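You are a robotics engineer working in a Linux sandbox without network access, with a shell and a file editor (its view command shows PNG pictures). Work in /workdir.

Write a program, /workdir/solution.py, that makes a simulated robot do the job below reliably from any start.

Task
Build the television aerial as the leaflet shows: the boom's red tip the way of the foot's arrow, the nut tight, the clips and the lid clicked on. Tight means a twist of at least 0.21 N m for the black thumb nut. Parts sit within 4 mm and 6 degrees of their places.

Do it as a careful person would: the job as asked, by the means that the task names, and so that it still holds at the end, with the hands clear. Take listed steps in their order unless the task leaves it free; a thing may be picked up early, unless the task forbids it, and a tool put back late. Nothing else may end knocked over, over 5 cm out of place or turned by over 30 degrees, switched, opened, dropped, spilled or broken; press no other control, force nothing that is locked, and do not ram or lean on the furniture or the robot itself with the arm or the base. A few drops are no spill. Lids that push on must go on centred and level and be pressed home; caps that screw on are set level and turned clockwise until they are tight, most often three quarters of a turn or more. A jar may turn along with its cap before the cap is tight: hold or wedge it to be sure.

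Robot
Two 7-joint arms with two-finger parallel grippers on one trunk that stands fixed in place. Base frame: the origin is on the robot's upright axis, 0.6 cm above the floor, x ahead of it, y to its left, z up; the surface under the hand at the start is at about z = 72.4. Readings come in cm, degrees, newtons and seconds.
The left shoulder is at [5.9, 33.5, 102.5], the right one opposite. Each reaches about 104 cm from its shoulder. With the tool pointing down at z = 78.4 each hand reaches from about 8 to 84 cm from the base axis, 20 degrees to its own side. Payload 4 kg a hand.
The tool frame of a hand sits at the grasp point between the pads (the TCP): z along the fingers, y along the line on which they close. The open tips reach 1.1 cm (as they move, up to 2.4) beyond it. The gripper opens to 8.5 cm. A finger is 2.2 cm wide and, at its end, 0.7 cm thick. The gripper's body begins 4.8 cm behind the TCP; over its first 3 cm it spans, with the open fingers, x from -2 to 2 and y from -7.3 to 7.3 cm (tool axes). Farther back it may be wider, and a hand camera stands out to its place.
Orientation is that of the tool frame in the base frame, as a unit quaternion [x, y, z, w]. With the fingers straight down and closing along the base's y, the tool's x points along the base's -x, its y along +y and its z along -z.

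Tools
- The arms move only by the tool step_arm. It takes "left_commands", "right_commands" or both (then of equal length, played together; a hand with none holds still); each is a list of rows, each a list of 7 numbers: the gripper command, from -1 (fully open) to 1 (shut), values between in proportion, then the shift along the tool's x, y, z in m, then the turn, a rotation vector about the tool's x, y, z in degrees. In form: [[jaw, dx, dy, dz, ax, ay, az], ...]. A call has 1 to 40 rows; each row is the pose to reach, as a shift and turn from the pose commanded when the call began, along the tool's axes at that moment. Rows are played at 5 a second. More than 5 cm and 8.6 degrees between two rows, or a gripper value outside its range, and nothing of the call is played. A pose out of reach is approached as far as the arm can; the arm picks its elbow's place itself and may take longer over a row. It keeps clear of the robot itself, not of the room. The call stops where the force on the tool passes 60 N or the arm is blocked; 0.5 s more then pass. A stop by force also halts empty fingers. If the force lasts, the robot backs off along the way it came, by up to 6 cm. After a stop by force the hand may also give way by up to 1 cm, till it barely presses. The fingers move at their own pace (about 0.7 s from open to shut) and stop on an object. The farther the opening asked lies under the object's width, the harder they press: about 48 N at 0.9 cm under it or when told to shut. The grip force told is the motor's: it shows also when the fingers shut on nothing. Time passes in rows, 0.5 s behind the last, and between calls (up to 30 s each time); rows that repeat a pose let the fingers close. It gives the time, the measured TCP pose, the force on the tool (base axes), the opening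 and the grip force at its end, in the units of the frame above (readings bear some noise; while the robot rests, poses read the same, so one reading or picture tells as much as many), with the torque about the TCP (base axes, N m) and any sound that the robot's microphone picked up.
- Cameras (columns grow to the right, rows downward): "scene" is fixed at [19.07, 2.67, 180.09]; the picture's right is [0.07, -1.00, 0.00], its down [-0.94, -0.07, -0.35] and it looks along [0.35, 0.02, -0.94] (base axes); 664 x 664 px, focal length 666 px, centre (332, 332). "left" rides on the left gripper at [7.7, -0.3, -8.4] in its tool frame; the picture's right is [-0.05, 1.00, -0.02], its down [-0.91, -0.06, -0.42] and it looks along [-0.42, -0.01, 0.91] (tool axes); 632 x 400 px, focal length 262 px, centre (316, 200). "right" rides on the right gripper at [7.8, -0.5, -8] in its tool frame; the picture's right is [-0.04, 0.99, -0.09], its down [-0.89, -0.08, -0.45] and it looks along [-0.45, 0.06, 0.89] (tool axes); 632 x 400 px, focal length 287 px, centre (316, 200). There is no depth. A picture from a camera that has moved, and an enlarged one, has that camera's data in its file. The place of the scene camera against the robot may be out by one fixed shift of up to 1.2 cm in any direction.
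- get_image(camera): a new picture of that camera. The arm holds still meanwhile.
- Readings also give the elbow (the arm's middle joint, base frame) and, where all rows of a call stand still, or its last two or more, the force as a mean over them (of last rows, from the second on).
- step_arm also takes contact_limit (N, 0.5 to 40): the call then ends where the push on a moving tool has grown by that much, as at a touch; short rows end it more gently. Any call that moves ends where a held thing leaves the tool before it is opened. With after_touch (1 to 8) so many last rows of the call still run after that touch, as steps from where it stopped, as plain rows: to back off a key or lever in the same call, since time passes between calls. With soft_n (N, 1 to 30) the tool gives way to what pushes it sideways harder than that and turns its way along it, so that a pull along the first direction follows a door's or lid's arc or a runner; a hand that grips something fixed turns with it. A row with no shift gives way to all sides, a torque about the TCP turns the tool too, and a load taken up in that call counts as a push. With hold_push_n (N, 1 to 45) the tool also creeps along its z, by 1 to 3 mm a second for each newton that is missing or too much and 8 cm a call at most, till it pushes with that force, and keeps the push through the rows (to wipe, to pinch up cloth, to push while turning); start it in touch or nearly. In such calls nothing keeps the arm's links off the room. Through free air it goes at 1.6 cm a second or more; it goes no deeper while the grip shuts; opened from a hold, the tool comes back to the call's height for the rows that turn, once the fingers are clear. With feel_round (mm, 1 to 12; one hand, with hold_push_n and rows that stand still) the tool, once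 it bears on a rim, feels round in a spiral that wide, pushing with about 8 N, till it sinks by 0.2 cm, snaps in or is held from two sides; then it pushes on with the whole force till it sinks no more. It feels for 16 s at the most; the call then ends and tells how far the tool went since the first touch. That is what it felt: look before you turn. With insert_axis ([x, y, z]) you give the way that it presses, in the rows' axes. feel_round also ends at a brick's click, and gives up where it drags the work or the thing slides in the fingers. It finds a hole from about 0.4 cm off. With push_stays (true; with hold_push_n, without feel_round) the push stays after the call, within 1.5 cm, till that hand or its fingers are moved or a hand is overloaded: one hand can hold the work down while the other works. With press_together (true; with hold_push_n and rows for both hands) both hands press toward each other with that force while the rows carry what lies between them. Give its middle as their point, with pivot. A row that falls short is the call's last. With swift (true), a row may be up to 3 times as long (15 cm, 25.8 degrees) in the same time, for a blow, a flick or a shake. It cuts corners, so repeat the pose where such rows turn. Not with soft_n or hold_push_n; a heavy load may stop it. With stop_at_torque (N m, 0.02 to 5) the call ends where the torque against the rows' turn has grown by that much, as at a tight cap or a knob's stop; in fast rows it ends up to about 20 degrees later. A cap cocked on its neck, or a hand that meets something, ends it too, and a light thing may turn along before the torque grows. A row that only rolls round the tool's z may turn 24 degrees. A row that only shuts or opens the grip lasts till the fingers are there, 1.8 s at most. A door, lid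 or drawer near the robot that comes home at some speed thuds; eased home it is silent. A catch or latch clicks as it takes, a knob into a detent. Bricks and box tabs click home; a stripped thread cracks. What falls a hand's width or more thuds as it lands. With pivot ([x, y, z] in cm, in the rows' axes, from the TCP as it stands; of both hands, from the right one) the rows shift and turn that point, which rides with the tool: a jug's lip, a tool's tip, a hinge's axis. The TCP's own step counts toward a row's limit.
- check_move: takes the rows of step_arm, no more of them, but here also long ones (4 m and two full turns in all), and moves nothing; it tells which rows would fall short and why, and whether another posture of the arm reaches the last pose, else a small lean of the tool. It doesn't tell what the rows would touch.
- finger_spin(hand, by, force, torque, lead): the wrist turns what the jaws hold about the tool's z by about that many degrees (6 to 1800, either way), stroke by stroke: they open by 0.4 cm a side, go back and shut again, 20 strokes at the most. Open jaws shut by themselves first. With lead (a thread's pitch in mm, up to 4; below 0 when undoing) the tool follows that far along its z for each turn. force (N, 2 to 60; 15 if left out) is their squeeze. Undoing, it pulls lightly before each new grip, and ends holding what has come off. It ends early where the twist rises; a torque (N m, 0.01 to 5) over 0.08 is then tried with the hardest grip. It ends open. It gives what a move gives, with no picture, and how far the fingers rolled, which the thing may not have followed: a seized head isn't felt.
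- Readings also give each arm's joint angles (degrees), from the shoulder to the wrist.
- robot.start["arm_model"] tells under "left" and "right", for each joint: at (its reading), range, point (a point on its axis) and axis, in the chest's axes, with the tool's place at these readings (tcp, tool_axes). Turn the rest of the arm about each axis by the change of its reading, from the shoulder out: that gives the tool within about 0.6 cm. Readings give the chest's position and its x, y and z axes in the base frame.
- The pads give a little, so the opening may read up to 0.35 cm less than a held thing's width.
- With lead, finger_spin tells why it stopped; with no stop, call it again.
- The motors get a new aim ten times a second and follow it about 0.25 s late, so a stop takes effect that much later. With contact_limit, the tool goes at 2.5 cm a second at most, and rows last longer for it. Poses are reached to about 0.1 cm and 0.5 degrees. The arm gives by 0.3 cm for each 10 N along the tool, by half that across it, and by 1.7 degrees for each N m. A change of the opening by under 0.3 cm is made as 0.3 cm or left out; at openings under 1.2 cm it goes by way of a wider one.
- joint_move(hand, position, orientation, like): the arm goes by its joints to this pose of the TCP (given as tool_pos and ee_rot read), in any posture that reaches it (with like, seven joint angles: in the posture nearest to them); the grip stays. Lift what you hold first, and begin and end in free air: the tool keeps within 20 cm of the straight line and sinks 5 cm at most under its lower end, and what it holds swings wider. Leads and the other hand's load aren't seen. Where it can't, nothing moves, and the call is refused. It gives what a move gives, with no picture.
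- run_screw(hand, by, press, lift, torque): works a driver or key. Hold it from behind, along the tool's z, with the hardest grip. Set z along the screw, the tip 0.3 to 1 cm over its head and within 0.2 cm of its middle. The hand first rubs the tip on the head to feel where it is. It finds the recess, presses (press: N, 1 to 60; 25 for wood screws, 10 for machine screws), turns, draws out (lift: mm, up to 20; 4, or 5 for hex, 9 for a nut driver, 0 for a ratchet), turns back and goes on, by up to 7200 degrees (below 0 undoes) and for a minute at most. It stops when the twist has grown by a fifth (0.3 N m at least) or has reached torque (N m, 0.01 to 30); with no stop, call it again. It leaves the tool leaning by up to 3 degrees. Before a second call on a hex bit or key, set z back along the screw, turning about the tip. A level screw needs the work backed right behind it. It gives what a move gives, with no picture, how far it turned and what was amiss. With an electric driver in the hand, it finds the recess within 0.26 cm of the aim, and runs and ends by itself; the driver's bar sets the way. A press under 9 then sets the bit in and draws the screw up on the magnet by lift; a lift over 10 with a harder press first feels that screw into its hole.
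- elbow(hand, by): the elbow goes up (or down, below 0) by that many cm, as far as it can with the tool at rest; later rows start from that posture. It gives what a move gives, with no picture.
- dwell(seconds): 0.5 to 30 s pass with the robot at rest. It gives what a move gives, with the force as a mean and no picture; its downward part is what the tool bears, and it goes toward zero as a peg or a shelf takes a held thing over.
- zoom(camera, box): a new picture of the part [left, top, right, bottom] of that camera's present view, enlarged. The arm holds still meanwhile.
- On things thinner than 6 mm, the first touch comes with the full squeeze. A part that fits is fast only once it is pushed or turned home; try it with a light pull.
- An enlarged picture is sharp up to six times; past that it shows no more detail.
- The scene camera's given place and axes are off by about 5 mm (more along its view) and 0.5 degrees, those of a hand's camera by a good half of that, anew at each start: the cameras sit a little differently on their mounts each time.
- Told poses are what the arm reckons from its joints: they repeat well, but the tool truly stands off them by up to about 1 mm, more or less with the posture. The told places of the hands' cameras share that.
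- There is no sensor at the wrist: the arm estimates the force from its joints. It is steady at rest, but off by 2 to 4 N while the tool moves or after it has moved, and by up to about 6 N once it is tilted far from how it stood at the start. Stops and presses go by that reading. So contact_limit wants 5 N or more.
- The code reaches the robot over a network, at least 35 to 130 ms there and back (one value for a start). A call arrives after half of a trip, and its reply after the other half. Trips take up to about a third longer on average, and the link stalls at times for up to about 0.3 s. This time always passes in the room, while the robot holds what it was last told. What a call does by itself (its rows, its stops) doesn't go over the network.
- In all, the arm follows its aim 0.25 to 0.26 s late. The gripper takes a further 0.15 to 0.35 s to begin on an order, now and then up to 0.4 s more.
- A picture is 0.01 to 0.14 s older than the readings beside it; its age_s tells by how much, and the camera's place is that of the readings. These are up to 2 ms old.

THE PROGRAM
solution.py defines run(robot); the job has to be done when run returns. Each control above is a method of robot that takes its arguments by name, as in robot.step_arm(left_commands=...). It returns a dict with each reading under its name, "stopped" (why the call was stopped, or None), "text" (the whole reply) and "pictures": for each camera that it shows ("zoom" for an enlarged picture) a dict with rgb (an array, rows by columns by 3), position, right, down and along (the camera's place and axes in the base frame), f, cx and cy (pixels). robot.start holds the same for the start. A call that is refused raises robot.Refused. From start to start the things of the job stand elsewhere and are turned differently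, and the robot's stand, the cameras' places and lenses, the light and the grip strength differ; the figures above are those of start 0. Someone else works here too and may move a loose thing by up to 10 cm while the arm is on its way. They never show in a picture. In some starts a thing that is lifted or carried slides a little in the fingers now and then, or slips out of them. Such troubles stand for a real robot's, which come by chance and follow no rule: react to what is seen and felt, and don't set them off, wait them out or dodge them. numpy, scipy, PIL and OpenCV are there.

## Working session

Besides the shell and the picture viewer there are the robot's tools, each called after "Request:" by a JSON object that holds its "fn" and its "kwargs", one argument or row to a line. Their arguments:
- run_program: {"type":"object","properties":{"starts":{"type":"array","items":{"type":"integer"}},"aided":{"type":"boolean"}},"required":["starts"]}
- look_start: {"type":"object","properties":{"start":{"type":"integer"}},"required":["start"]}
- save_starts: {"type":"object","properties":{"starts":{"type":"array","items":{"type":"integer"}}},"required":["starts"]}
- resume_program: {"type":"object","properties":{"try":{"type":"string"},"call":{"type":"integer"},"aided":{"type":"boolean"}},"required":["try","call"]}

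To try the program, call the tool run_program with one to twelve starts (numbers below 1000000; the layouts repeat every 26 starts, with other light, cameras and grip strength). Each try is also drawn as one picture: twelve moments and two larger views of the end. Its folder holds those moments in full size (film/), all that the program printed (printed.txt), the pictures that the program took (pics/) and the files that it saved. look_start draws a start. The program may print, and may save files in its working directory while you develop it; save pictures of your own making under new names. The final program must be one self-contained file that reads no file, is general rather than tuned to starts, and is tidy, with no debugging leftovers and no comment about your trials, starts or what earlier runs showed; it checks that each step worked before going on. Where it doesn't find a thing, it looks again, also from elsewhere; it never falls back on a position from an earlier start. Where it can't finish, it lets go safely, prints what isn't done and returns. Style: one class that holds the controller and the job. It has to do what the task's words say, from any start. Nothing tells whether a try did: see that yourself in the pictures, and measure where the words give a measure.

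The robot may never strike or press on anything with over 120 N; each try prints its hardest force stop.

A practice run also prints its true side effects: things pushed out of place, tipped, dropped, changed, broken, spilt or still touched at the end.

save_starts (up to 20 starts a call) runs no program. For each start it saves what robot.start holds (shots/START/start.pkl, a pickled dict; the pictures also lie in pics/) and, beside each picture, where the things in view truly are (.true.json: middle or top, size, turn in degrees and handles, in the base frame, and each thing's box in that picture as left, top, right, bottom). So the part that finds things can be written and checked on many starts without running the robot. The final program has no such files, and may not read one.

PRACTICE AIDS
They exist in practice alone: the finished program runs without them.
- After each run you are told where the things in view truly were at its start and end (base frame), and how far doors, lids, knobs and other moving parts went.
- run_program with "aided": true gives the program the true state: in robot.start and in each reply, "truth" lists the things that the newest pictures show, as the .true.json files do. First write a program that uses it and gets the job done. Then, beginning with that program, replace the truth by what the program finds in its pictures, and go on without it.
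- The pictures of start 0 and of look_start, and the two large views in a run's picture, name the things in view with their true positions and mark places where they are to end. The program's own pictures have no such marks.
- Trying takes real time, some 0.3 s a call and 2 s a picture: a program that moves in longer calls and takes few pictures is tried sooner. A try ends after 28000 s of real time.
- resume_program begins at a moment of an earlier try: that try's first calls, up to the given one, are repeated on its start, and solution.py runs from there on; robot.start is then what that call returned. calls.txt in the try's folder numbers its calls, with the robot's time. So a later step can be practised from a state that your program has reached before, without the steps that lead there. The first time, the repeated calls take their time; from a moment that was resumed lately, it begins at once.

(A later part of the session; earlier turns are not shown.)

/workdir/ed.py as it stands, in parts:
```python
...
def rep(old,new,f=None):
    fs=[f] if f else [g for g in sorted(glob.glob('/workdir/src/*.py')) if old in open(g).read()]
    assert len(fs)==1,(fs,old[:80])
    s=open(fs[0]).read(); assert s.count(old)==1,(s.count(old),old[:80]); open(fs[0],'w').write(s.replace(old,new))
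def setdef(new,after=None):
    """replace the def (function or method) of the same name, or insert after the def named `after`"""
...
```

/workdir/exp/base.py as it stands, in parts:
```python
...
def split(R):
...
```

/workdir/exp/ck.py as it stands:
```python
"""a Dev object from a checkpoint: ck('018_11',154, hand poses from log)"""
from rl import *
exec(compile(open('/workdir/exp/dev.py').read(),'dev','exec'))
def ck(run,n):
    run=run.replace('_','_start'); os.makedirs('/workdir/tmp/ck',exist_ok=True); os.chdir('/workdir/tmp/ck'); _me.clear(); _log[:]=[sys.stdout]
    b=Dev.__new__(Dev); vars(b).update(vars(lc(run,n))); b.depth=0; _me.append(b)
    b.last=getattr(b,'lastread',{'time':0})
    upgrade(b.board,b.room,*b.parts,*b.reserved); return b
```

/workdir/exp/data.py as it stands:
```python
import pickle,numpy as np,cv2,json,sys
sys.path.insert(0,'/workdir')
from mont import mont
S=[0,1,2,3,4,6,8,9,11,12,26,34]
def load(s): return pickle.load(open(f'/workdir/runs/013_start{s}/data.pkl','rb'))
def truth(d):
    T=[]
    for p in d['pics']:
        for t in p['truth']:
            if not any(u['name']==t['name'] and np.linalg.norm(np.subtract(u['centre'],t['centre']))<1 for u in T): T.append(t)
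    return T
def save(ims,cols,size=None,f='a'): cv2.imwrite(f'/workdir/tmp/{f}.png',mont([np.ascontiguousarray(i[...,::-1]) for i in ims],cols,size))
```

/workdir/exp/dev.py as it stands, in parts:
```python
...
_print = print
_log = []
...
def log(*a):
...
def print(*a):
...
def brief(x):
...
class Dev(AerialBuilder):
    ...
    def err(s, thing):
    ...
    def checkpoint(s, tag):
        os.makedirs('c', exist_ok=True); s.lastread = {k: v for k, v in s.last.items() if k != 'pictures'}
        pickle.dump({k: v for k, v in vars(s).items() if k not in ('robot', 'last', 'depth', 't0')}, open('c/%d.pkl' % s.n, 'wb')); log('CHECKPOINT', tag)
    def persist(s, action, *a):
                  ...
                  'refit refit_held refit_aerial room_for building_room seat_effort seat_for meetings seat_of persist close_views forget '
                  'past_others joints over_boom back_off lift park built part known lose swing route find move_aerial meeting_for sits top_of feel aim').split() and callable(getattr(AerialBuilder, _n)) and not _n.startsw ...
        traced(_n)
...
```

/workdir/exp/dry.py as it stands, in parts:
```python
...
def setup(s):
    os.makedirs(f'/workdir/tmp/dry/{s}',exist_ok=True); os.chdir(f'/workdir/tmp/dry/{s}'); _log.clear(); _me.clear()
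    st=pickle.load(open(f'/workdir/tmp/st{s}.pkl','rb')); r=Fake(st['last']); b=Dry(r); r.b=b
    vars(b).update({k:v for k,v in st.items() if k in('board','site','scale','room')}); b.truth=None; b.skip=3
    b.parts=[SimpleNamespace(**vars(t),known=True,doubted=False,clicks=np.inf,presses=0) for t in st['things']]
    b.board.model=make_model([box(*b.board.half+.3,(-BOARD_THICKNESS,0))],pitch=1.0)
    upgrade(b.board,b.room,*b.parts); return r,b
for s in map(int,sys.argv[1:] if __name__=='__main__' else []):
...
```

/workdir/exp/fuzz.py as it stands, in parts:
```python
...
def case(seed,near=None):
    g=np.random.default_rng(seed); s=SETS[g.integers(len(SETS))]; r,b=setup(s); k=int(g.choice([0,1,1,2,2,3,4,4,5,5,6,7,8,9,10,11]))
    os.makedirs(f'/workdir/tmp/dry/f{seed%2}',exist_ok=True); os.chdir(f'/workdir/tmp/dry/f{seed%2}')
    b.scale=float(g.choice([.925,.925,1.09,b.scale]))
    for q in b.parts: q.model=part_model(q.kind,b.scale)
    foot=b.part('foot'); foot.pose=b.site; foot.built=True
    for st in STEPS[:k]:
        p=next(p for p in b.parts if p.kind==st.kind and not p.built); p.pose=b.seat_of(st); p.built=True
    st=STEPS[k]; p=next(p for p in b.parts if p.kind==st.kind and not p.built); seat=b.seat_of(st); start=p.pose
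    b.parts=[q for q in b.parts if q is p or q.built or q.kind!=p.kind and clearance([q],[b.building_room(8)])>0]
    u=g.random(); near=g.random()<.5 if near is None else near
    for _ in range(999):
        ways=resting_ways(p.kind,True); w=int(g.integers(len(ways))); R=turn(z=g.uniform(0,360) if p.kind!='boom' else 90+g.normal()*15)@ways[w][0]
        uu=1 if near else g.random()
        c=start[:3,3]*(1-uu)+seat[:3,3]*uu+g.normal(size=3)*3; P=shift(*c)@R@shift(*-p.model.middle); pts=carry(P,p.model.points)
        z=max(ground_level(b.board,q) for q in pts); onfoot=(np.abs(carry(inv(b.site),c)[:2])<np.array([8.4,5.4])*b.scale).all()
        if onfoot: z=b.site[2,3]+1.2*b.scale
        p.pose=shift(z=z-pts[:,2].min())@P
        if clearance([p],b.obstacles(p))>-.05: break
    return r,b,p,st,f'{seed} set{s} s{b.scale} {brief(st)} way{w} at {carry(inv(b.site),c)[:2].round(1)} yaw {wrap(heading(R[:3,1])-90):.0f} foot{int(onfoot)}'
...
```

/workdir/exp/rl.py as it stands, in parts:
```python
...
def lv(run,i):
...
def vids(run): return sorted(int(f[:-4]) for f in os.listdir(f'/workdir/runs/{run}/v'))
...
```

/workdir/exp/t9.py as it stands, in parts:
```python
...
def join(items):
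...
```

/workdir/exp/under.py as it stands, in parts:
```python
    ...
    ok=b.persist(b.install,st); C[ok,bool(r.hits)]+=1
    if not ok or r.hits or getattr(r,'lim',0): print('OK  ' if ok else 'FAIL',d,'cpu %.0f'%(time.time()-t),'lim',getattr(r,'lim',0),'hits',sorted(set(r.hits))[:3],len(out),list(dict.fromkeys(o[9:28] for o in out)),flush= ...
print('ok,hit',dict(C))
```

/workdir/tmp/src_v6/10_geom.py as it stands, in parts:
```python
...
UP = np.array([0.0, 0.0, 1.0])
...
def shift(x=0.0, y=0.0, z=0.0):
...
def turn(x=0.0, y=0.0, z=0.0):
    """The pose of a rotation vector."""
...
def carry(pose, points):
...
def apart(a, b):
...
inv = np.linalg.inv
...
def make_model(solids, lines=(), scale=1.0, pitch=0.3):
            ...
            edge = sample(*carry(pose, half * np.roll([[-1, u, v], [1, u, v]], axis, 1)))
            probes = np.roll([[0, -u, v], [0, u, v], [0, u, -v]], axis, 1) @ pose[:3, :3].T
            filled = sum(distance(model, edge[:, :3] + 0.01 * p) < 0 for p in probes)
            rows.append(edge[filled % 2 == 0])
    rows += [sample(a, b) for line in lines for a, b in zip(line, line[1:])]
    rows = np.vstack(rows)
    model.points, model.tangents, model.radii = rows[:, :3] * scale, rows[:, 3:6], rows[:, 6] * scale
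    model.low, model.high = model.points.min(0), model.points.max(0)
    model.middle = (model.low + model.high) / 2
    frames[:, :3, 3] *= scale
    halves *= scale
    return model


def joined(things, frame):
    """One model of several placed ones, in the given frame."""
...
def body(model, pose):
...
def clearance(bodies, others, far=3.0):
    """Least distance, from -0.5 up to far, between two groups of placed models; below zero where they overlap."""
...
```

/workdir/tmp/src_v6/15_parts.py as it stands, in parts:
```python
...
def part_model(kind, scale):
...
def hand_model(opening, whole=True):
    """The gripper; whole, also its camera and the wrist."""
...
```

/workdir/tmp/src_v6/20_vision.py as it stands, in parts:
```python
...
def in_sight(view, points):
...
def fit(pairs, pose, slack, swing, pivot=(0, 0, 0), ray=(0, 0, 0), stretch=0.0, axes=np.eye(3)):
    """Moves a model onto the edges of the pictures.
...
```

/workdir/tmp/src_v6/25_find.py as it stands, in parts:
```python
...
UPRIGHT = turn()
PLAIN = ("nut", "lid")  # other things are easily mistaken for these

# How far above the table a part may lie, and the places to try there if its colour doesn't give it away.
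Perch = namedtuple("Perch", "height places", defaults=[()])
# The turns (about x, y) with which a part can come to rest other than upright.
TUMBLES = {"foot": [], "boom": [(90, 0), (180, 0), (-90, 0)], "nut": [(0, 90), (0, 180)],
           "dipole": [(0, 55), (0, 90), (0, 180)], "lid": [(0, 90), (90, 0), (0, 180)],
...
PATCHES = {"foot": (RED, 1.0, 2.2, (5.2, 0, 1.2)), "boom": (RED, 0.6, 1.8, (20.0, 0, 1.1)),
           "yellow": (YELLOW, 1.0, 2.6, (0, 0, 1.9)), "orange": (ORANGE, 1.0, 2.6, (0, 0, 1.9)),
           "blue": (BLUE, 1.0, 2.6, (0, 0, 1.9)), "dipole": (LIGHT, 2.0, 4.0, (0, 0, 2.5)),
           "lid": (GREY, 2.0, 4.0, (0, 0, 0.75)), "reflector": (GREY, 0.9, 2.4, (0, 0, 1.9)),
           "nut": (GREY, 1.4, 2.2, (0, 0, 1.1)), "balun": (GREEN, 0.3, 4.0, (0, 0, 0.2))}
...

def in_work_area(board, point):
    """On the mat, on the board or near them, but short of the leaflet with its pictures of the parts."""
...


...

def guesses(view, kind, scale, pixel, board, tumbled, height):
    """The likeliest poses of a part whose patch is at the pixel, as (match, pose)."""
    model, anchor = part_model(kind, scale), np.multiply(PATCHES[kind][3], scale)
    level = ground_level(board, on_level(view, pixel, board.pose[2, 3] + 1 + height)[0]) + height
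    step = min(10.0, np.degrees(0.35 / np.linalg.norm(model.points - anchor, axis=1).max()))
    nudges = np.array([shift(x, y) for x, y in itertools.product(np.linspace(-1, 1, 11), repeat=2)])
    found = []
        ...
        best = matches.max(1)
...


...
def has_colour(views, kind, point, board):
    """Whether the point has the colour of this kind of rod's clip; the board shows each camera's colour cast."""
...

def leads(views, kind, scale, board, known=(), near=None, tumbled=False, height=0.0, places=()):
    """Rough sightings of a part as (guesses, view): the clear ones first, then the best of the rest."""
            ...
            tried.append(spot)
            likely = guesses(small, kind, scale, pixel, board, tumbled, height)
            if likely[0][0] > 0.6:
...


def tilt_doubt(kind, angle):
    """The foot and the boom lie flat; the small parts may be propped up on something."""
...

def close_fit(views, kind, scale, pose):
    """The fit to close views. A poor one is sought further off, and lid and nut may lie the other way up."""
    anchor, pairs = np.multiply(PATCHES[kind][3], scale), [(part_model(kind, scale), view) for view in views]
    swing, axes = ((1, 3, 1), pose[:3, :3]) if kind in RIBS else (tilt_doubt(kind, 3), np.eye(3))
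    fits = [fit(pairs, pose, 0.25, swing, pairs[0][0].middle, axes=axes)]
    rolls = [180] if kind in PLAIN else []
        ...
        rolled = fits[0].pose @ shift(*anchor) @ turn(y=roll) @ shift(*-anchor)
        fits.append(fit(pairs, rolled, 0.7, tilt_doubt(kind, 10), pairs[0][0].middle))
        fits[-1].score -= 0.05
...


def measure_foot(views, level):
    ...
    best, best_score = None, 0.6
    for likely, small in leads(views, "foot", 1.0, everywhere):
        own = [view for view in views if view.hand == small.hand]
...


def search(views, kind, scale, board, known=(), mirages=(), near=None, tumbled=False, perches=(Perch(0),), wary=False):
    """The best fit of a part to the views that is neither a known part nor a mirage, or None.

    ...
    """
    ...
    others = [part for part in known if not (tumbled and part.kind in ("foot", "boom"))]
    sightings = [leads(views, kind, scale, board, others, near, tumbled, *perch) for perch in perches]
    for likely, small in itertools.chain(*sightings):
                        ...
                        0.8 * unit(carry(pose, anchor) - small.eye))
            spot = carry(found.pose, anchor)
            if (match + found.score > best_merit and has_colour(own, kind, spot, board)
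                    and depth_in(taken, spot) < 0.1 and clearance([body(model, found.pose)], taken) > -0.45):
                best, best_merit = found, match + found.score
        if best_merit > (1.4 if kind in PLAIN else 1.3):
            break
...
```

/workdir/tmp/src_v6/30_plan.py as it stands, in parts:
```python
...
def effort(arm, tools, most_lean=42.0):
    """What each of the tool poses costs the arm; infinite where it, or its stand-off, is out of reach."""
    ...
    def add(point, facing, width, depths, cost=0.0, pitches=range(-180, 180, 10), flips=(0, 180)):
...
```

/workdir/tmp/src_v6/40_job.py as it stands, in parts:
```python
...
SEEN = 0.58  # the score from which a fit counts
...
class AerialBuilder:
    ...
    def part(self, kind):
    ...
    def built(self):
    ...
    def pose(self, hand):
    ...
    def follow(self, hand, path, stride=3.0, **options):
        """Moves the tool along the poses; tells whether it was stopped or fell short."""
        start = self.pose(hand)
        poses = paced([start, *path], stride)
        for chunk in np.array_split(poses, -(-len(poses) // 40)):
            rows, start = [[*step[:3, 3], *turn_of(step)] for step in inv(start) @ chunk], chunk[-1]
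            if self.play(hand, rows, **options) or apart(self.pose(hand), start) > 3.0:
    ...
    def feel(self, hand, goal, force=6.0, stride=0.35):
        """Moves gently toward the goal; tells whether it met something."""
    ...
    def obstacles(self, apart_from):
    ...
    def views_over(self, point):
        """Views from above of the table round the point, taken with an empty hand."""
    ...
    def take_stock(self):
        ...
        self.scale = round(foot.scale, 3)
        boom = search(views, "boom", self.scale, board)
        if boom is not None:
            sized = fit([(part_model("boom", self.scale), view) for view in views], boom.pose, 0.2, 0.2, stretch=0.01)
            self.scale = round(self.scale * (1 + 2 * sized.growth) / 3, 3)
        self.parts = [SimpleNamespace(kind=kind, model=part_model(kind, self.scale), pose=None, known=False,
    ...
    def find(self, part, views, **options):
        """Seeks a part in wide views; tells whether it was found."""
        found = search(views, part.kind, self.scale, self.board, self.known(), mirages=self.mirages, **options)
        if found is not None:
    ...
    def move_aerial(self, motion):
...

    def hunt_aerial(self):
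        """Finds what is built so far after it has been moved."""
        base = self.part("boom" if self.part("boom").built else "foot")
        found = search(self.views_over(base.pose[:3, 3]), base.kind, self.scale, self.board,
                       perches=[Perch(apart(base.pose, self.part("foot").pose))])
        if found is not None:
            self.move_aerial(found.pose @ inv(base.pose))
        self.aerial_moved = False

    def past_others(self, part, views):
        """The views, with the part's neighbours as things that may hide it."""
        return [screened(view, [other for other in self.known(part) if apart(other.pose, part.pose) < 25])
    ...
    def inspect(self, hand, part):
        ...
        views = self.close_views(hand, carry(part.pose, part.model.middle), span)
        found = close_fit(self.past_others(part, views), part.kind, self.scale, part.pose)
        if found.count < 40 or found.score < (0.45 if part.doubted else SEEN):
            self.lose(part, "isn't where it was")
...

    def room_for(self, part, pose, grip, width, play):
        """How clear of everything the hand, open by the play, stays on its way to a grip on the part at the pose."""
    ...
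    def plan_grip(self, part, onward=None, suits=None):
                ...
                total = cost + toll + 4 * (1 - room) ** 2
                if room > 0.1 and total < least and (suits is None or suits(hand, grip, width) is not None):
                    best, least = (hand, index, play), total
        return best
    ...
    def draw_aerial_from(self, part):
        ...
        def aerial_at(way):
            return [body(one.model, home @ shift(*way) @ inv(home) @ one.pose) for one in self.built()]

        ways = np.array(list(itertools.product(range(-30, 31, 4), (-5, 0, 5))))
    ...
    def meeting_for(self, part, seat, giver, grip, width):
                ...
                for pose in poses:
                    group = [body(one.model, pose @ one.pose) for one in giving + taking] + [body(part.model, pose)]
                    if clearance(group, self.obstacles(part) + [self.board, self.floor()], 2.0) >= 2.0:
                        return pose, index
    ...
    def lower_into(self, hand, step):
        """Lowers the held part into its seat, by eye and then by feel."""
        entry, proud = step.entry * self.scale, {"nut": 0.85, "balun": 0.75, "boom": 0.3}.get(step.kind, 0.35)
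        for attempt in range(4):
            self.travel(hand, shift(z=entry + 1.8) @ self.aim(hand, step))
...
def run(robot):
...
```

```bash
cd /workdir && cat > tmp/e.py <<'EOF'
import sys; sys.path.insert(0,'/workdir')
from ed import *
setdef('''
    def exit_for(self, part, hand, grip, width):
        """The tool's way up with a gripped part, or None. From under the aerial it leads sideways first."""
        tool, load = part.pose @ grip, [part, body(hand_model(round(width, 1)), part.pose @ grip)]
        aerial, everything = ([(other, min(clearance(load, [other]) - 0.1, 0.4)) for other in others]
                              for others in (self.built(), self.obstacles(part) + [self.board]))

        def is_free(start, end, margins):
            return all(clearance(moved(load, shift(*step)), [other], margin) >= margin for other, margin in margins
                       for step in np.linspace(start, end, 2 + int(np.linalg.norm(end - start))))

        if part.built or is_free(8 * UP, UP, aerial):
            return [shift(z=4) @ tool]
        for far, rise, bearing in itertools.product((3, 6, 10, 14), (1.2, 0.4), range(0, 360, 30)):
            out = carry(turn(z=bearing), (far, 0, rise))
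            if (effort(self.arms[hand], shift(*out) @ tool, 65) < np.inf
                    and is_free(rise * UP, out, everything) and is_free(out, out + 7 * UP, everything)):
                return [shift(*step) @ tool for step in (rise * UP, out, out + 3 * UP)]
        return None
''',after='room_for')
setdef('''
def moved(bodies, motion):
    return [body(one.model, motion @ one.pose) for one in bodies]
''',after='body')
rep('''                if room > 0.1 and total < least and (suits is None or suits(hand, grip, width) is not None):
''','''                if (room > 0.1 and total < least and (suits is None or suits(hand, grip, width) is not None)
                        and self.exit_for(part, hand, grip, width)):
''')
rep('''        start = self.pose(hand)
        if self.feel(hand, shift(z=4.0) @ start, 10.0, 0.5):
            self.follow(hand, [start], 0.5)
''','''        start, way = self.pose(hand), self.exit_for(part, hand, part.grip, part.width)
        if way is None or self.follow(hand, way, 0.5, contact_limit=10.0):
            self.follow(hand, [start], 0.5)
''')
rep('''            return [body(one.model, home @ shift(*way) @ inv(home) @ one.pose) for one in self.built()]
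''','''            return moved(self.built(), home @ shift(*way) @ inv(home))
''')
rep('''                    group = [body(one.model, pose @ one.pose) for one in giving + taking] + [body(part.model, pose)]
''','''                    group = moved(giving + taking, pose) + [body(part.model, pose)]
''')
EOF
python3 tmp/e.py; grep -n "moved\b" src/*.py | grep -v "#\|\"" | head -20
```

```text
src/10_geom.py:191:def moved(bodies, motion):
src/20_vision.py:74:    stiffness, moved = inv(doubt), np.zeros(7)
src/20_vision.py:76:        centre, sized = carry(pose, pivot), pose @ np.diag([*np.ones(3) + moved[6], 1])
src/20_vision.py:97:                merit -= 0.002 * ((tries + moved) @ stiffness * (tries + moved)).sum(1)
src/20_vision.py:107:                                          effects.T @ (weights * wanted) - stiffness @ (moved + step))
src/20_vision.py:108:        moved += step
src/20_vision.py:111:    return SimpleNamespace(pose=pose, growth=1 + moved[6], score=score, count=len(pull))
src/30_plan.py:25:    moved, points, axes = np.eye(4), [], []
src/30_plan.py:27:        moved = moved @ shift(*point) @ turn(*axis * angle) @ shift(*-point)
src/30_plan.py:28:        points.append(carry(moved, point))
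src/30_plan.py:29:        axes.append(moved[:3, :3] @ axis)
src/30_plan.py:30:    return SimpleNamespace(points=np.array(points), axes=np.array(axes), tool=moved @ arm.tool)
src/40_job.py:28:        self.aerial_moved = False
src/40_job.py:45:        self.aerial_moved |= part.built
src/40_job.py:305:        self.aerial_moved = False
src/40_job.py:389:            return all(clearance(moved(load, shift(*step)), [other], margin) >= margin for other, margin in margins
src/40_job.py:581:            return moved(self.built(), home @ shift(*way) @ inv(home))
src/40_job.py:627:                    group = moved(giving + taking, pose) + [body(part.model, pose)]
src/40_job.py:880:        if self.aerial_moved:
```

```bash
cd /workdir && sed -i 's/\bmoved(/displaced(/' src/*.py && cat > tmp/e.py <<'EOF'
import sys; sys.path.insert(0,'/workdir')
from ed import *
setdef('''
    def exit_for(self, part, hand, grip, width):
        """The shifts by which a gripped part comes up, or None. From under the aerial they lead sideways first."""
        tool, load = part.pose @ grip, [part, body(hand_model(round(width, 1)), part.pose @ grip)]
        aerial, everything = ([(other, min(clearance(load, [other]) - 0.1, 0.4)) for other in others]
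                              for others in (self.built(), self.obstacles(part) + [self.board]))

        def is_free(start, end, margins):
            return all(clearance(displaced(load, shift(*step)), [other], margin) >= margin
                       for step in np.linspace(start, end, 2 + int(np.linalg.norm(end - start)))
                       for other, margin in margins)

        if part.built or is_free(UP, 8 * UP, aerial):
            return [4 * UP]
        for far, rise, bearing in itertools.product((3, 6, 10, 14), (1.2, 0.4), range(0, 360, 30)):
            out = carry(turn(z=bearing), (far, 0, rise))
            if (effort(self.arms[hand], shift(*out) @ tool, 65) < np.inf
                    and is_free(rise * UP, out, everything) and is_free(out, out + 7 * UP, everything)):
                return [rise * UP, out, out + 3 * UP]
        return None
''')
rep('''        start, way = self.pose(hand), self.exit_for(part, hand, part.grip, part.width)
        if way is None or self.follow(hand, way, 0.5, contact_limit=10.0):
''','''        start, steps = self.pose(hand), self.exit_for(part, hand, part.grip, part.width)
        if steps is None or self.follow(hand, [shift(*step) @ start for step in steps], 0.5, contact_limit=10.0):
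''')
EOF
python3 tmp/e.py; cd exp; export OMP_NUM_THREADS=1; (timeout 570 python3 under.py 1000 1100 > ../tmp/u0.txt 2>&1 &) ; timeout 570 python3 under.py 1001 1100 > ../tmp/u1.txt 2>&1; cat ../tmp/u0.txt ../tmp/u1.txt | cut -c1-190
```

```text
FAIL 1026 set116 s1.09 nut@0 way1 at [-2.5 -2.1] yaw 13 foot1 cpu 37 lim 0 hits [] 6 ['no way to grip the ']
OK   1068 set102 s0.992 yellow@8.8 way2 at [ 7.9 -1.2] yaw -174 foot1 cpu 17 lim 0 hits [6] 0 []
OK   1007 set101 s1.09 nut@0 way0 at [ 5.8 -1.2] yaw -69 foot1 cpu 2 lim 0 hits [5, 6] 0 []
```

```bash
cd /workdir/exp; sed -i "s/    if not ok or r.hits or getattr(r,'lim',0):/    if not ok or r.hits or getattr(r,'lim',0) or time.time()-t>60 or sys.argv[1]=='-':/" under.py; export OMP_NUM_THREADS=1; python3 under.py - 1007; head -20 ../tmp/dry/f1/log.txt | cut -c1-150; cat > prof.py <<'EOF'
import cProfile,pstats,sys,runpy
sys.argv=sys.argv[1:]
cProfile.run("runpy.run_path(sys.argv[0],run_name='__main__')",'/tmp/prof')
pstats.Stats('/tmp/prof').sort_stats('cumtime').print_stats('workdir/src',14)
EOF
python3 prof.py under.py - 1045 | cut -c1-150 | grep -v "^$"
```

```text
OK   1007 set101 s1.09 nut@0 way0 at [ 5.8 -1.2] yaw -69 foot1 cpu 2 lim 0 hits [5, 6] 0 []
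ok,hit {(True, True): 1}
   0   66.5 > install nut@0
   0   66.5  > place_foot
   0   66.5  > bring nut@0
   0   66.5   > fetch nut P(34.27 3.00 81.34 y87.8 t0.0)
   0   66.5    > plan_fetch nutP(35.65 8.76 75.02 y-68.8 t0.0) P(34.27 3.00 81.34 y87.8 t0.0)
   0   66.5     > plan_grip nutP(35.65 8.76 75.02 y-68.8 t0.0) f f
   0   66.5      > exit_for nutP(35.65 8.76 75.02 y-68.8 t0.0) left T(-0.00 -0.00 2.96 y-30 l0,0) 3.05
   0   66.5      < exit_for [[0. 0. 4.]] cpu 0.0
   0   66.5     < plan_grip [left 2271 1.50] cpu 0.6
   0   66.5    < plan_fetch [left 2271 1.50] cpu 0.7
   0   66.5    > uncover nutP(35.65 8.76 75.02 y-68.8 t0.0)
   0   66.5    > plan_fetch nutP(35.65 8.76 75.02 y-68.8 t0.0) P(34.27 3.00 81.34 y87.8 t0.0)
   0   66.5     > plan_grip nutP(35.65 8.76 75.02 y-68.8 t0.0) f f
   0   66.5      > exit_for nutP(35.65 8.76 75.02 y-68.8 t0.0) left T(-0.00 -0.00 2.96 y-30 l0,0) 3.05
   0   66.5      < exit_for [[0. 0. 4.]] cpu 0.0
   0   66.5     < plan_grip [left 2271 1.50] cpu 0.5
   0   66.5    < plan_fetch [left 2271 1.50] cpu 0.5
   0   66.5    > pick_up nutP(35.65 8.76 75.02 y-68.8 t0.0) f
   0   66.5     > take nutP(35.65 8.76 75.02 y-68.8 t0.0) f
   0   66.5      > plan_fetch nutP(35.65 8.76 75.02 y-68.8 t0.0) P(34.27 3.00 81.34 y87.8 t0.0)
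OK   1045 set118 s0.925 yellow@8.8 way0 at [ 7.1 -0.2] yaw -159 foot1 cpu 80 lim 0 hits [] 1 ['no way to grip the ']
ok,hit {(True, False): 1}
Tue Jan  5 05:08:41 2027    /tmp/prof
         63247179 function calls (63230587 primitive calls) in 80.562 seconds
   Ordered by: cumulative time
   List reduced from 2446 to 133 due to restriction <'workdir/src'>
   List reduced from 133 to 14 due to restriction <14>
   ncalls  tottime  percall  cumtime  percall filename:lineno(function)
        1    0.000    0.000   79.960   79.960 /workdir/src/40_job.py:889(persist)
        2    0.000    0.000   79.954   39.977 /workdir/src/40_job.py:846(install)
        2    0.000    0.000   79.828   39.914 /workdir/src/40_job.py:830(bring)
        2    0.000    0.000   79.488   39.744 /workdir/src/40_job.py:661(fetch)
        8    0.242    0.030   77.375    9.672 /workdir/src/40_job.py:402(plan_grip)
    41221    1.070    0.000   75.995    0.002 /workdir/src/40_job.py:370(room_for)
   125563   13.545    0.000   73.233    0.001 /workdir/src/10_geom.py:195(clearance)
        3    0.000    0.000   44.804   14.935 /workdir/src/40_job.py:468(pick_up)
        2    0.000    0.000   44.772   22.386 /workdir/src/40_job.py:526(move_aside)
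        3    0.000    0.000   44.490   14.830 /workdir/src/40_job.py:446(take)
        5    0.002    0.000   34.417    6.883 /workdir/src/40_job.py:633(plan_fetch)
   335321    7.904    0.000   23.490    0.000 /workdir/src/10_geom.py:116(distance)
        2    0.000    0.000   17.711    8.855 /workdir/src/40_job.py:667(<genexpr>)
  1784028    0.629    0.000    9.206    0.000 /workdir/src/10_geom.py:198(<lambda>)
```

```bash
cd /workdir && cat > tmp/e.py <<'EOF'
import sys; sys.path.insert(0,'/workdir')
from ed import *
setdef('''
    def exit_for(self, part, hand, grip, width):
        """The shifts by which a gripped part comes up, or None. From under the aerial they lead sideways first."""
        fingers = body(hand_model(round(width, 1)), part.pose @ grip)

        def margins(others):
            return [(other, min(clearance([part], [other], 0.5), max(clearance([fingers], [other]), 0)) - 0.1)
                    for other in others]

        def is_free(start, end, others):
            return all(clearance(displaced([part, fingers], shift(*step)), [other], margin) >= margin
                       for step in np.linspace(start, end, 2 + int(np.linalg.norm(end - start)))
                       for other, margin in others)

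        if part.built or is_free(UP, 8 * UP, margins(self.built())):
            return [4 * UP]
        around = margins(self.obstacles(part) + [self.board])
        for far, rise, bearing in itertools.product((3, 6, 10, 14), (1.2, 0.4), range(0, 360, 30)):
            out = carry(turn(z=bearing), (far, 0, rise))
            if (effort(self.arms[hand], shift(*out) @ fingers.pose, 65) < np.inf
                    and is_free(rise * UP, out, around) and is_free(out, out + 7 * UP, around)):
                return [rise * UP, out, out + 3 * UP]
        return None
''')
# the search takes the model, so that the whole aerial can be sought
rep('''def guesses(view, kind, scale, pixel, board, tumbled, height):''','''def guesses(view, kind, model, pixel, board, tumbled, height):''')
rep('''    model, anchor = part_model(kind, scale), np.multiply(PATCHES[kind][3], scale)
    level = ground''','''    anchor = anchor_of(kind, model)
    level = ground''')
rep('''def leads(views, kind, scale, board''','''def leads(views, kind, model, board''')
rep('''guesses(small, kind, scale, pixel''','''guesses(small, kind, model, pixel''')
rep('''def close_fit(views, kind, scale, pose):''','''def close_fit(views, kind, model, pose):''')
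rep('''    anchor, pairs = np.multiply(PATCHES[kind][3], scale), [(part_model(kind, scale), view) for view in views]
''','''    anchor, pairs = anchor_of(kind, model), [(model, view) for view in views]
''')
rep('''swing, pairs[0][0].middle, axes=axes)]''','''swing, model.middle, axes=axes)]''')
rep('''tilt_doubt(kind, 10), pairs[0][0].middle))''','''tilt_doubt(kind, 10), model.middle))''')
rep('''leads(views, "foot", 1.0, everywhere)''','''leads(views, "foot", part_model("foot", 1.0), everywhere)''')
rep('''def search(views, kind, scale, board''','''def search(views, kind, model, board''')
rep('''    model, anchor = part_model(kind, scale), np.multiply(PATCHES[kind][3], scale)
    best, best_merit, taken = None, 1.34 if wary and kind in PLAIN else 1.08, [*known, *mirages]
''','''    best, best_merit, anchor = None, 1.34 if wary and kind in PLAIN else 1.08, anchor_of(kind, model)
''')
rep('''leads(views, kind, scale, board, others''','''leads(views, kind, model, board, others''')
rep('''            spot = carry(found.pose, anchor)
            if (match + found.score > best_merit and has_colour(own, kind, spot, board)
''','''            spot, merit = carry(found.pose, anchor), match + found.score
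            taken = [*known, *mirages] if merit < SURE else known
            if (merit > best_merit and has_colour(own, kind, spot, board)
''')
rep('''                best, best_merit = found, match + found.score
        if best_merit > (1.4 if kind in PLAIN else 1.3):''','''                best, best_merit = found, merit
        if best_merit > (SURE if kind in PLAIN else 1.3):''')
rep('''PLAIN = ("nut", "lid")  # other things are easily mistaken for these
''','''PLAIN = ("nut", "lid")  # other things are easily mistaken for these
SURE = 1.4  # the merit from which a find is beyond doubt
''')
setdef('''
def anchor_of(kind, model):
    return np.multiply(PATCHES[kind][3], model.scale)
''',after='in_work_area')
rep('''    model.middle = (model.low + model.high) / 2
''','''    model.middle, model.scale = (model.low + model.high) / 2, scale
''')
rep('''    return SimpleNamespace(
        frames=np.vstack''','''    return SimpleNamespace(
        scale=models[0].scale,
        frames=np.vstack''')
rep('''        boom = search(views, "boom", self.scale, board)
        if boom is not None:
            sized = fit([(part_model("boom", self.scale), view) for view in views], boom.pose, 0.2, 0.2, stretch=0.01)
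''','''        model = part_model("boom", self.scale)
        boom = search(views, "boom", model, board)
        if boom is not None:
            sized = fit([(model, view) for view in views], boom.pose, 0.2, 0.2, stretch=0.01)
''')
rep('''search(views, part.kind, self.scale, self.board''','''search(views, part.kind, part.model, self.board''')
rep('''        found = search(self.views_over(base.pose[:3, 3]), base.kind, self.scale, self.board,
                       perches=[Perch(apart(base.pose, self.part("foot").pose))])
''','''        found = search(self.views_over(base.pose[:3, 3]), base.kind, joined(self.built(), base.pose), self.board)
''')
rep('''part.kind, self.scale, part.pose)
        if found.count < 40''','''part.kind, part.model, part.pose)
        if found.count < 40''')
EOF
python3 tmp/e.py && grep -n "self.scale" src/25_find.py; grep -n "scale" src/25_find.py; grep -n "aerial_moved" src/*.py
```

```text
93:    return np.multiply(PATCHES[kind][3], model.scale)
230:    """Finds the foot when neither the kit's size nor the board's height is known: its pose and scale, or None."""
237:        for scale in (0.92, 0.96, 1.0, 1.04, 1.08):
238:            found = fit([(part_model("foot", scale), view) for view in own],
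239:                        placed(first, small.eye + scale * (first[:3, 3] - small.eye)), 0.15, (0.1, 0.1, 1),
242:                best, best_score = SimpleNamespace(pose=found.pose, scale=scale * found.growth), found.score
src/40_job.py:28:        self.aerial_moved = False
src/40_job.py:45:        self.aerial_moved |= part.built
src/40_job.py:305:        self.aerial_moved = False
src/40_job.py:884:        if self.aerial_moved:
```

```bash
cd /workdir && sed -n '/^def part_model/,/^$/p' src/15_parts.py | tail -8; grep -n "make_model" src/15_parts.py; cat >> exp/lib.py <<'EOF'
def rescale(b):
    for p in b.parts: p.model=part_model(p.kind,b.scale)
EOF
sed -i 's/upgrade(b.board,b.room,\*b.parts,\*b.reserved); return b/upgrade(b.board,b.room,*b.parts,*b.reserved); rescale(b); return b/' exp/ck.py
sed -i 's/upgrade(b.board,b.room,\*b.parts); return r,b/upgrade(b.board,b.room,*b.parts); rescale(b); return r,b/' exp/dry.py
sed -i "s/        for p in b.parts: p.doubted = .*/        for p in b.parts: p.doubted = getattr(p, 'doubted', getattr(p, 'hunted', False)); p.model = part_model(p.kind, b.scale)/; s/sits top_of feel aim')/sits top_of feel aim exit_for')/" exp/dev.py
cd exp && cat > t1.py <<'EOF'
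from ck import *
from ck import _print,_log
b=ck('032_38',738); _log[:]=[open('/dev/null','w')]
V=[lv('032_start38',i) for i in (747,753,759)]
b.views_over=lambda p:V; b.truth=V[-1].truth; t=time.time()
b.hunt_aerial(); _print(brief(b.part('boom')),b.err(b.part('boom')),b.err(b.part('foot')),time.time()-t)
EOF
export OMP_NUM_THREADS=1; python3 t1.py; python3 srch.py 032_37:444:lid:451,457,463 | head -5
```

```text
        lines = [[(2.06 * u, 2.36 * v, 0) for u, v in ((1, 1), (1, -1), (-1, -1), (-1, 1), (1, 1))]]
    else:
        solids = [box(1.58, 1.88, (0, 0.16)), box(0.62, 0.7, (0.16, 1.48))]
        lines = [ring(1.1 * u, 1.4 * v, 0.16, 0.28) for u in SIDES for v in SIDES]
        lines += [[(-0.62, y + side * 0.05, 1.56), (0.62, y + side * 0.05, 1.56)]
                  for y in (-0.35, 0, 0.35) for side in SIDES]
    return make_model(solids, lines, scale)

50:    return make_model(solids, lines, scale)
68:    return make_model([], lines, pitch=0.1)
83:    return make_model(solids, pitch=0.5)
boomP(42.98 -0.81 78.02 y57.1 t0.1) ERR [ 0.05 -0.05 -0.24] yaw 57.1/57.0 tilt 0.1/0 z [78.2, 80.1] ERR [-0.   -0.16 -0.07] yaw 57.7/58.0 tilt 0.2/0 z [72.7, 80.8] 423.49823927879333
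032_37:444:lid:451,457,463 lidP(62.67 -5.19 73.26 y158.2 t3.2)
  1.57 = 0.68 + 0.89 n210 P(62.67 -5.19 73.26 y158.2 t3.2)
  1.24 = 0.64 + 0.60 n348 T(62.74 -5.23 74.69 y-22 l-3,2)
```

```bash
cd /workdir && cat > tmp/e.py <<'EOF'
import sys; sys.path.insert(0,'/workdir')
from ed import *
setdef('''
    def hunt_aerial(self):
        """Finds what is built so far after it has been moved."""
        base, self.aerial_moved = self.part("boom" if self.part("boom").built else "foot"), False
        views, model = self.views_over(base.pose[:3, 3]), joined(self.built(), base.pose)
        height = apart(base.pose, self.part("foot").pose)
        for likely, _ in leads(views, base.kind, base.model, self.board, height=height):
            found = fit([(model, view) for view in views], likely[0][1], 0.35, (0.3, 0.3, 1.5))
            if found.score > SEEN:
                return self.move_aerial(found.pose @ inv(base.pose))
''')
rep('''        scale=models[0].scale,
''','')
EOF
python3 tmp/e.py; cd exp; cat > t1.py <<'EOF'
from ck import *
from ck import _print,_log
import lib,re
F=lib.fit
def fit2(*a,**k):
    r=F(*a,**k); sc.append(round(float(r.score),2)); return r
lib.fit=fit2
def one(run,n,ids):
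    global sc; sc=[]
    b=ck(run,n); _log[:]=[open('/dev/null','w')]
    if not b.part('foot').built: return
    V=[lv(run.replace('_','_start'),i) for i in ids]
    if apart(V[1].tool,b.part('foot').pose)>35: return
    b.views_over=lambda p:V; b.truth=V[1].truth; t=time.time(); b.move_aerial(shift(2,3))
    b.hunt_aerial(); _print(run,n,len(b.built()),sc,b.err(b.part('foot'))[:48],'%.0fs'%(time.time()-t),flush=True)
one('032_38',738,(747,753,759))
for d in sorted(glob.glob('/workdir/runs/032_*/log.txt'))[2:7]:
    run=d.split('/')[3].replace('_start','_'); n=None; seen=set()
    for l in open(d):
        if 'CHECKPOINT' in l: n=int(l.split()[0])
        m=re.search(r'find (\w+) \[(\d+), (\d+), (\d+)\]',l)
        if m and m[1] not in seen: seen.add(m[1]); one(run,n,m.groups()[1:])
EOF
OMP_NUM_THREADS=1 python3 t1.py
```

```text
032_38 738 12 [0.76] ERR [-0.01 -0.16 -0.07] yaw 57.7/58.0 tilt 0.1/0 60s
032_48 220 2 [0.83] ERR [0.07 0.   0.01] yaw 87.3/87.0 tilt 0.3/0 z  2s
032_50 187 2 [0.85] ERR [-0.12 -0.07  0.15] yaw 85.1/85.0 tilt 0.3/0 2s
032_50 363 6 [0.82] ERR [ 0.03 -0.01  0.19] yaw 85.1/85.0 tilt 0.0/0 8s
032_50 613 9 [0.79] ERR [-0.16 -0.13  0.07] yaw 85.2/85.0 tilt 0.1/0 60s
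032_66 198 2 [0.89] ERR [-0.1  -0.09  0.03] yaw 85.0/85.0 tilt 0.4/0 4s
032_66 414 5 [0.79] ERR [-0.16 -0.26  0.08] yaw 84.5/84.0 tilt 0.2/0 3s
032_66 515 7 [0.83] ERR [-0.16 -0.16  0.11] yaw 84.5/84.0 tilt 0.3/0 2s
032_66 682 9 [0.78] ERR [-0.17 -0.06  0.09] yaw 84.1/84.0 tilt 0.3/0 65s
032_66 822 11 [0.79] ERR [-0.13 -0.06  0.14] yaw 84.0/84.0 tilt 0.3/0 65s
032_75 284 4 [0.86] ERR [-0.25 -0.04 -0.06] yaw 95.0/95.0 tilt 0.5/0 2s
032_77 386 5 [0.83] ERR [-0.1   0.07  0.05] yaw 88.9/89.0 tilt 0.3/0 2s
032_77 494 7 [0.8] ERR [-0.13  0.02  0.16] yaw 89.1/89.0 tilt 0.1/0 2s
032_77 687 10 [0.8] ERR [-0.05  0.07  0.1 ] yaw 88.9/89.0 tilt 0.1/0 61s
```

```bash
cd /workdir && cd exp && python3 nutleft.py | sort -r | head -12; cd ..; grep -l "feel_round" runs/0[123]*/log.txt | head -20; for r in 032_37 032_48 026_74; do n=$(grep -m1 "< bring.*nutP" runs/${r/_/_start}/log.txt | awk '{print $1}'); echo $r; ./lg.sh $r $((n-3)) $n 210 | grep -v "> \|< "; done
```

```text
0.84 T 2620 20_4
0.81 F 220 32_48
0.79 T 2606 32_37
0.78 F 2503 26_74
0.78 F 210 24_67
0.66 T 2611 26_65
0.65 T 2392 27_33
0.64 T 2666 26_69
0.63 T 2621 29_36
0.62 T 2606 23_39
0.61 T 2605 24_65
0.61 T 2470 21_61
runs/032_start66/log.txt
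032_37
218 refit_held nutP(39.52 2.87 83.30 y56.5 t0.1) sc 0.83 n118 mv [-0.07 0.06 0. ] 0.1 sc 0.83 n118 mv [-0.07 0.06 0.01] 0.2 ERR [ 0.02 -0.03 -0.05] yaw 56.5/-170.0 tilt 0.1/0 z [83.3,85.3]
218 refit_aerial sc 0.88 n423 mv [ 0.06 -0.07 -0.06] 0.4 [ERR [ 0. 0. -0.08] yaw 86.8/86.0 tilt 0.0/0 z [78.7,80.7]]
218 refit footP(39.70 2.80 72.87 y86.7 t0.1) True sc 0.84 n311 mv [0.01 0.05 0.02] 0.2 ERR [ 0. -0.01 0.06] yaw 86.7/87.0 tilt 0.1/0 z [72.8,81.4]
219 . r 1 T(39.78 2.69 84.98 y56 l0,-0) F [-0.3,-0.7,1.1] w 2.87 g 87.6 
220 . r 13 {7.0} T(39.72 2.68 84.04 y57 l-0,0) F [-1.6,-1.9,1.5] w 2.87 g 87.8 STOP row 8: touch 
032_48
265 refit_held nutP(36.88 2.86 83.44 y-33.0 t0.6) sc 0.85 n144 mv [-0.06 -0.06 -0. ] 0.2 sc 0.86 n132 mv [-0.07 -0.08 -0.03] 0.4 ERR [-0.11 -0.04 -0.18] yaw -33.0/152.0 tilt 0.6/0 z [83.6,85.4]
265 refit_aerial sc 0.79 n479 mv [-0.02 0.13 -0.07] 0.2 [ERR [0.06 0.01 0.04] yaw 87.3/87.0 tilt 0.3/0 z [79.0,80.9]]
265 refit footP(36.93 3.09 73.63 y87.3 t0.1) True sc 0.76 n332 mv [ 0.01 0.04 -0.02] 0.3 ERR [0.02 0.09 0.03] yaw 87.3/87.0 tilt 0.1/0 z [73.5,81.6]
266 . r 1 T(37.00 3.18 85.22 y57 l0,-0) F [-2.2,1.6,-0.2] w 2.76 g 90.9 
267 . r 13 {7.0} T(36.92 3.21 84.31 y57 l0,0) F [-2.0,0.0,-0.7] w 2.76 g 90.8 STOP row 9: touch 
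026_74
170 refit_held nutP(36.49 3.15 83.36 y27.2 t0.9) sc 0.84 n134 mv [ 0.01 -0.04 -0.12] 0.3 sc 0.85 n134 mv [-0.03 -0.08 -0.17] 0.8 
170 refit_aerial sc 0.83 n545 mv [ 0.05 -0. -0.08] 0.3 []
170 refit footP(36.70 3.24 73.63 y87.0 t0.1) True sc 0.78 n348 mv [0.01 0.04 0.01] 0.2 
171 . r 1 T(36.80 3.27 85.23 y42 l1,1) F [0.7,-3.0,0.6] w 2.77 g 90.9 
172 . r 13 {7.0} T(36.77 3.34 84.38 y42 l1,1) F [-2.1,-1.6,-0.9] w 2.77 g 91.3 STOP row 9: touch 
```

```bash
cd /workdir && cat > tmp/e.py <<'EOF'
import sys; sys.path.insert(0,'/workdir')
from ed import *
rep('''        entry, proud = step.entry * self.scale, {"nut": 0.85, "balun": 0.75, "boom": 0.3}.get(step.kind, 0.35)
''','''        entry = step.entry * self.scale
        proud = {"nut": 0.7, "balun": 0.75, "boom": 0.3}.get(step.kind, 0.35) + 0.05 * self.setbacks
''')
EOF
python3 tmp/e.py; grep -B2 -A1 "feel_round" runs/032_start66/log.txt | sed -E 's/ +/ /g; s/ J \[.*E \[[^]]*\]//' | cut -c1-330; cat exp/crop.py; cd exp; python3 crop.py 032_48:$(python3 -c "
from rl import *
V=[v for v in vids('032_start48') if 300<v<370]
V=[v for v in V if in_sight(lv('032_start48',v),np.array([[77.8,-18.2,74.]]))[0]]
print(','.join(map(str,V[:4])))"):77.8,-18.2,74; sed -n '/kind == "nut"/,+3p' ../src/15_parts.py
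```

```text
 291 383.1 . step_ l 1 T(38.08 3.12 85.68 y-50 l-0,-1) F [-0.2, -0.1, 0.4] Tz 0.11 w 2.75 g 87.7 
 292 385.4 . step_ l 13 {'contact_limit': 7.0} T(38.12 3.09 84.87 y-50 l0,-0) F [-0.2, 0.4, 0.2] Tz 0.25 w 2.75 g 87.6 STOP row 9 (left hand): touch 
 293 402.6 . step_ l 5 {'hold_push_n': 9, 'feel_round': 3} T(37.94 3.11 84.37 y-50 l1,0) F [5.5, -2.1, 6.5] Tz 0.48 w 2.75 g 87.3 ['the left tool went since the first touch: [-0.15, 0.03, -0.48]']
 293 402.6 < bring [left nutP(37.89 3.20 81.37 y-34.5 t0.4)] cpu 1.0
"""crop.py run:view:x,y,z ... : crops round a point"""
from rl import *
ims=[]
for a in sys.argv[1:]:
    run,ids,p=a.split(':'); run=run.replace('_','_start'); p=np.array(eval(p),float)
    for i in ids.split(','):
        v=lv(run,i); c=project(v,p); r=7*v.f/np.linalg.norm(p-v.eye)
        ims.append(cv2.resize(cv2.getRectSubPix(v.rgb,(int(2*r),)*2,tuple(map(float,c))),(300,300),interpolation=cv2.INTER_CUBIC))
save(ims,min(len(ims),3 if len(ims)%3==0 else 4))
    elif kind == "nut":
        solids = [tube((0, 0, 0.6), (0, 0, 1.8), 1.4), tube((0, 0, 0), (0, 0, 0.6), 0.85)]
        lines = [ring(0, 0, z, 0.31) for z in (0, 1.8)]
    elif kind == "lid":
```

View /workdir/tmp/a.png

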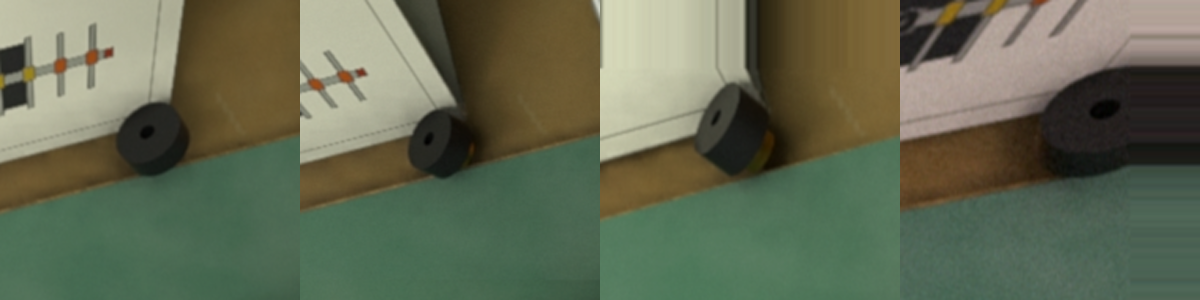

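```bash
cd /workdir && cat > tmp/e.py <<'EOF'
import sys; sys.path.insert(0,'/workdir')
from ed import *
rep('"nut": [(0, 90), (0, 180)]','"nut": [(0, 47), (0, 90), (0, 180)]')
EOF
python3 tmp/e.py; cd exp; export OMP_NUM_THREADS=1; grep "find nut" ../runs/032_start48/log.txt | cut -c1-140 | head -5
sed -i 's/k=int(g.choice(\[0,1,1,2,2,3,4,4,5,5,6,7,8,9,10,11\]))/k=int(g.choice([0,1,1,2,2,3,4,4,5,5,6,7,8,9,10,11])); k=int(os.environ.get("K",k))/; s/w=int(g.integers(len(ways)));/w=int(os.environ.get("W",g.integers(len(ways))));/' fuzz.py
(K=1 W=1 timeout 500 python3 fuzz.py 2000 2060 > ../tmp/u0.txt 2>&1 &); python3 srch.py 032_48:279:nut:308,314,320,326,332 | head -5; sleep 200; cut -c1-170 ../tmp/u0.txt | grep -v "lim 0 0 \[\]"; wc -l ../tmp/u0.txt
```

```text
 101   65.9   find nut [46, 52, 58, 64, 70, 77, 83, 89, 95, 101] None nutP(59.86 -15.20 74.49 y-0.0 t0.3) ERR [ 0.05 -0.29  0.17] yaw -0.0/-
 241  309.3    find nut [229, 235, 241] None nutP(53.95 12.65 75.51 y57.8 t88.3) ERR [ 0.12 -0.   -0.17] yaw 57.8/-33.0 tilt 88.3/90 z [74.2
 301  434.4    find nut [289, 295, 301] None NONE cpu 10
 363  478.4    find nut [308, 314, 320, 326, 332, 339, 345, 351, 357, 363] None NONE cpu 14
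 425  524.2    find nut [370, 376, 382, 388, 394, 401, 407, 413, 419, 425] None nutP(35.69 -5.38 82.97 y-1.3 t94.3) ERR [-41.22  12.8    7.9
032_48:279:nut:308,314,320,326,332 nutP(77.42 -18.62 74.25 y44.5 t40.3)
  1.58 = 0.70 + 0.88 n242 P(77.42 -18.62 74.25 y44.5 t40.3)
  1.30 = 0.62 + 0.68 n210 P(78.01 -18.30 73.37 y-0.0 t6.4)
  1.21 = 0.59 + 0.62 n286 T(78.00 -18.01 75.79 y-180 l-2,-8)
  1.20 = 0.56 + 0.63 n211 P(78.52 -18.37 73.47 y175.9 t22.7)
OK   2002 set121 s0.925 nut@0 way1 at [ 1.9 -2.3] yaw -111 foot1 cpu 32 lim 0 2 ['no way to grip the nut']
3 ../tmp/u0.txt
```

```bash
cd /workdir && sleep 120; cut -c1-170 tmp/u0.txt; tail -5 tmp/dry/f0/log.txt | cut -c1-170; sed -n '/^def grips/,/^def meetings/p' src/30_plan.py
```

```text
OK   2000 set106 s0.925 nut@0 way1 at [-27.3 -24.2] yaw -127 foot0 cpu 89 lim 0 0 []
OK   2002 set121 s0.925 nut@0 way1 at [ 1.9 -2.3] yaw -111 foot1 cpu 32 lim 0 2 ['no way to grip the nut']
OK   2004 set118 s0.925 nut@0 way1 at [-16.8 -27.2] yaw -162 foot0 cpu 55 lim 0 0 []
OK   2006 set103 s1.09 nut@0 way1 at [ 4.4 -5.2] yaw 106 foot1 cpu 57 lim 0 0 []
   2    4.9  > place_foot
   2    4.9  > bring nut@0
   2    4.9   > fetch nut P(36.34 3.00 79.60 y84.2 t0.0)
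   2    4.9    > plan_fetch nutP(35.96 5.72 74.42 y91.7 t47.0) P(36.34 3.00 79.60 y84.2 t0.0)
   2    4.9     > plan_grip nutP(35.96 5.72 74.42 y91.7 t47.0) f f
def grips(kind, scale):
    """The ways to hold a part: tool poses in its frame, each with the width between the pads and a cost."""
    found = []

    def add(point, facing, width, depths, cost=0.0, pitches=range(-180, 180, 10), flips=(0, 180)):
        for pitch, flip, (rank, depth) in itertools.product(pitches, flips, enumerate(depths)):
            pose = (shift(*np.multiply(point, scale)) @ facing @ turn(x=180) @ turn(y=pitch) @ turn(z=flip)
                    @ shift(z=depth * scale - tip_reach(width * scale)))
            found.append((pose, width * scale, cost + 0.35 * rank ** 2))

    crosswise, steep = turn(z=90), range(-40, 41, 10)
    if kind in ROD_LENGTH:
        add((0, 0, 2.35), crosswise, 1.58, (0.6, 0.3, 0.1), 0.0, range(-60, 61, 10))
        add((0, 0, 0.7), UPRIGHT, 2.36, (0.55, 0.3), 1.5, range(70, 291, 10))
        add((0, 0, 1.2), crosswise, 1.58, (0.6, 0.3), 1.5, range(130, 231, 10))
        outs = [out for out in (2.7, 3.5, 4.4, 5.3, 6.2, 8.5, 11.0) if out < ROD_LENGTH[kind] / 2 - 0.7]
        for out, side, roll, slant in itertools.product(outs, SIDES, range(0, 360, 9), range(-48, 49, 12)):
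            by_corner = (0.52 - 1.1 * abs(np.sin(np.radians(slant)))) / np.cos(np.radians(slant))
            add((0, side * out, 2.35), turn(y=roll) @ crosswise, 0.76, (0.8, 0.5, min(by_corner, 0.35)), 0.3 * out,
                [slant])
    elif kind == "dipole":
        add((0, 0, 2.5), crosswise, 4.0, (0.8, 0.4))
        for y in (-5.5, -3.8, 3.8, 5.5):
            add((0, y, 2.5), crosswise, 3.0, (0.9,), 0.6 * abs(y))
            for side, roll in itertools.product(SIDES, range(45, 136, 9)):
                add((1.2 * side, y, 2.5), turn(y=side * roll) @ crosswise, 0.64, (0.7,), 0.8 * abs(y), steep)
    elif kind == "foot":
        add((0, 0, 5.3), UPRIGHT, 2.42, (2.6, 1.8, 1.0), 0.0, steep)
    elif kind == "boom":
        for x, flip, roll in itertools.product((-5.5, -3.4, 0, 3.4, 5.5, 6.6), (0, 180), range(0, 360, 90)):
            hole_unseen = x > 0 if flip == 0 else x < 0
            if roll % 180 == 0 or all(abs(x - rib) > 2 for rib in itertools.chain(*RIBS.values())):
                add((x, 0, 0.75), turn(x=roll), 1.49, (0.4, 0.1), 0.4 * abs(x) + 2.0 * hole_unseen, steep, [flip])
    elif kind == "nut":
        for yaw in range(0, 180, 15):
            add((0, 0, 1.2), turn(z=yaw), 2.8, (0.65, 0.4, 0.1))
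    elif kind == "lid":
        add((0, 0, 0.67), crosswise, 4.56, (0.27, 0.02))
        add((0, 0, 0.67), UPRIGHT, 5.16, (0.27, 0.02), 0.3)
    else:
        add((0, 0, 1.1), UPRIGHT, 1.4, (0.4, 0.25))
        add((0, 0, 1.1), crosswise, 1.3, (0.4, 0.25), 1.0)
        for facing, width in ((UPRIGHT, 3.76), (crosswise, 3.16)):
            add((0, 0, 0.08), facing, width, (0.5, 0.3), 0.0, range(90, 271, 10))
    poses, widths, costs = (np.array(column) for column in zip(*found))
    return SimpleNamespace(poses=poses, widths=widths, costs=costs)


def meetings(giving, taking, side, points):
```

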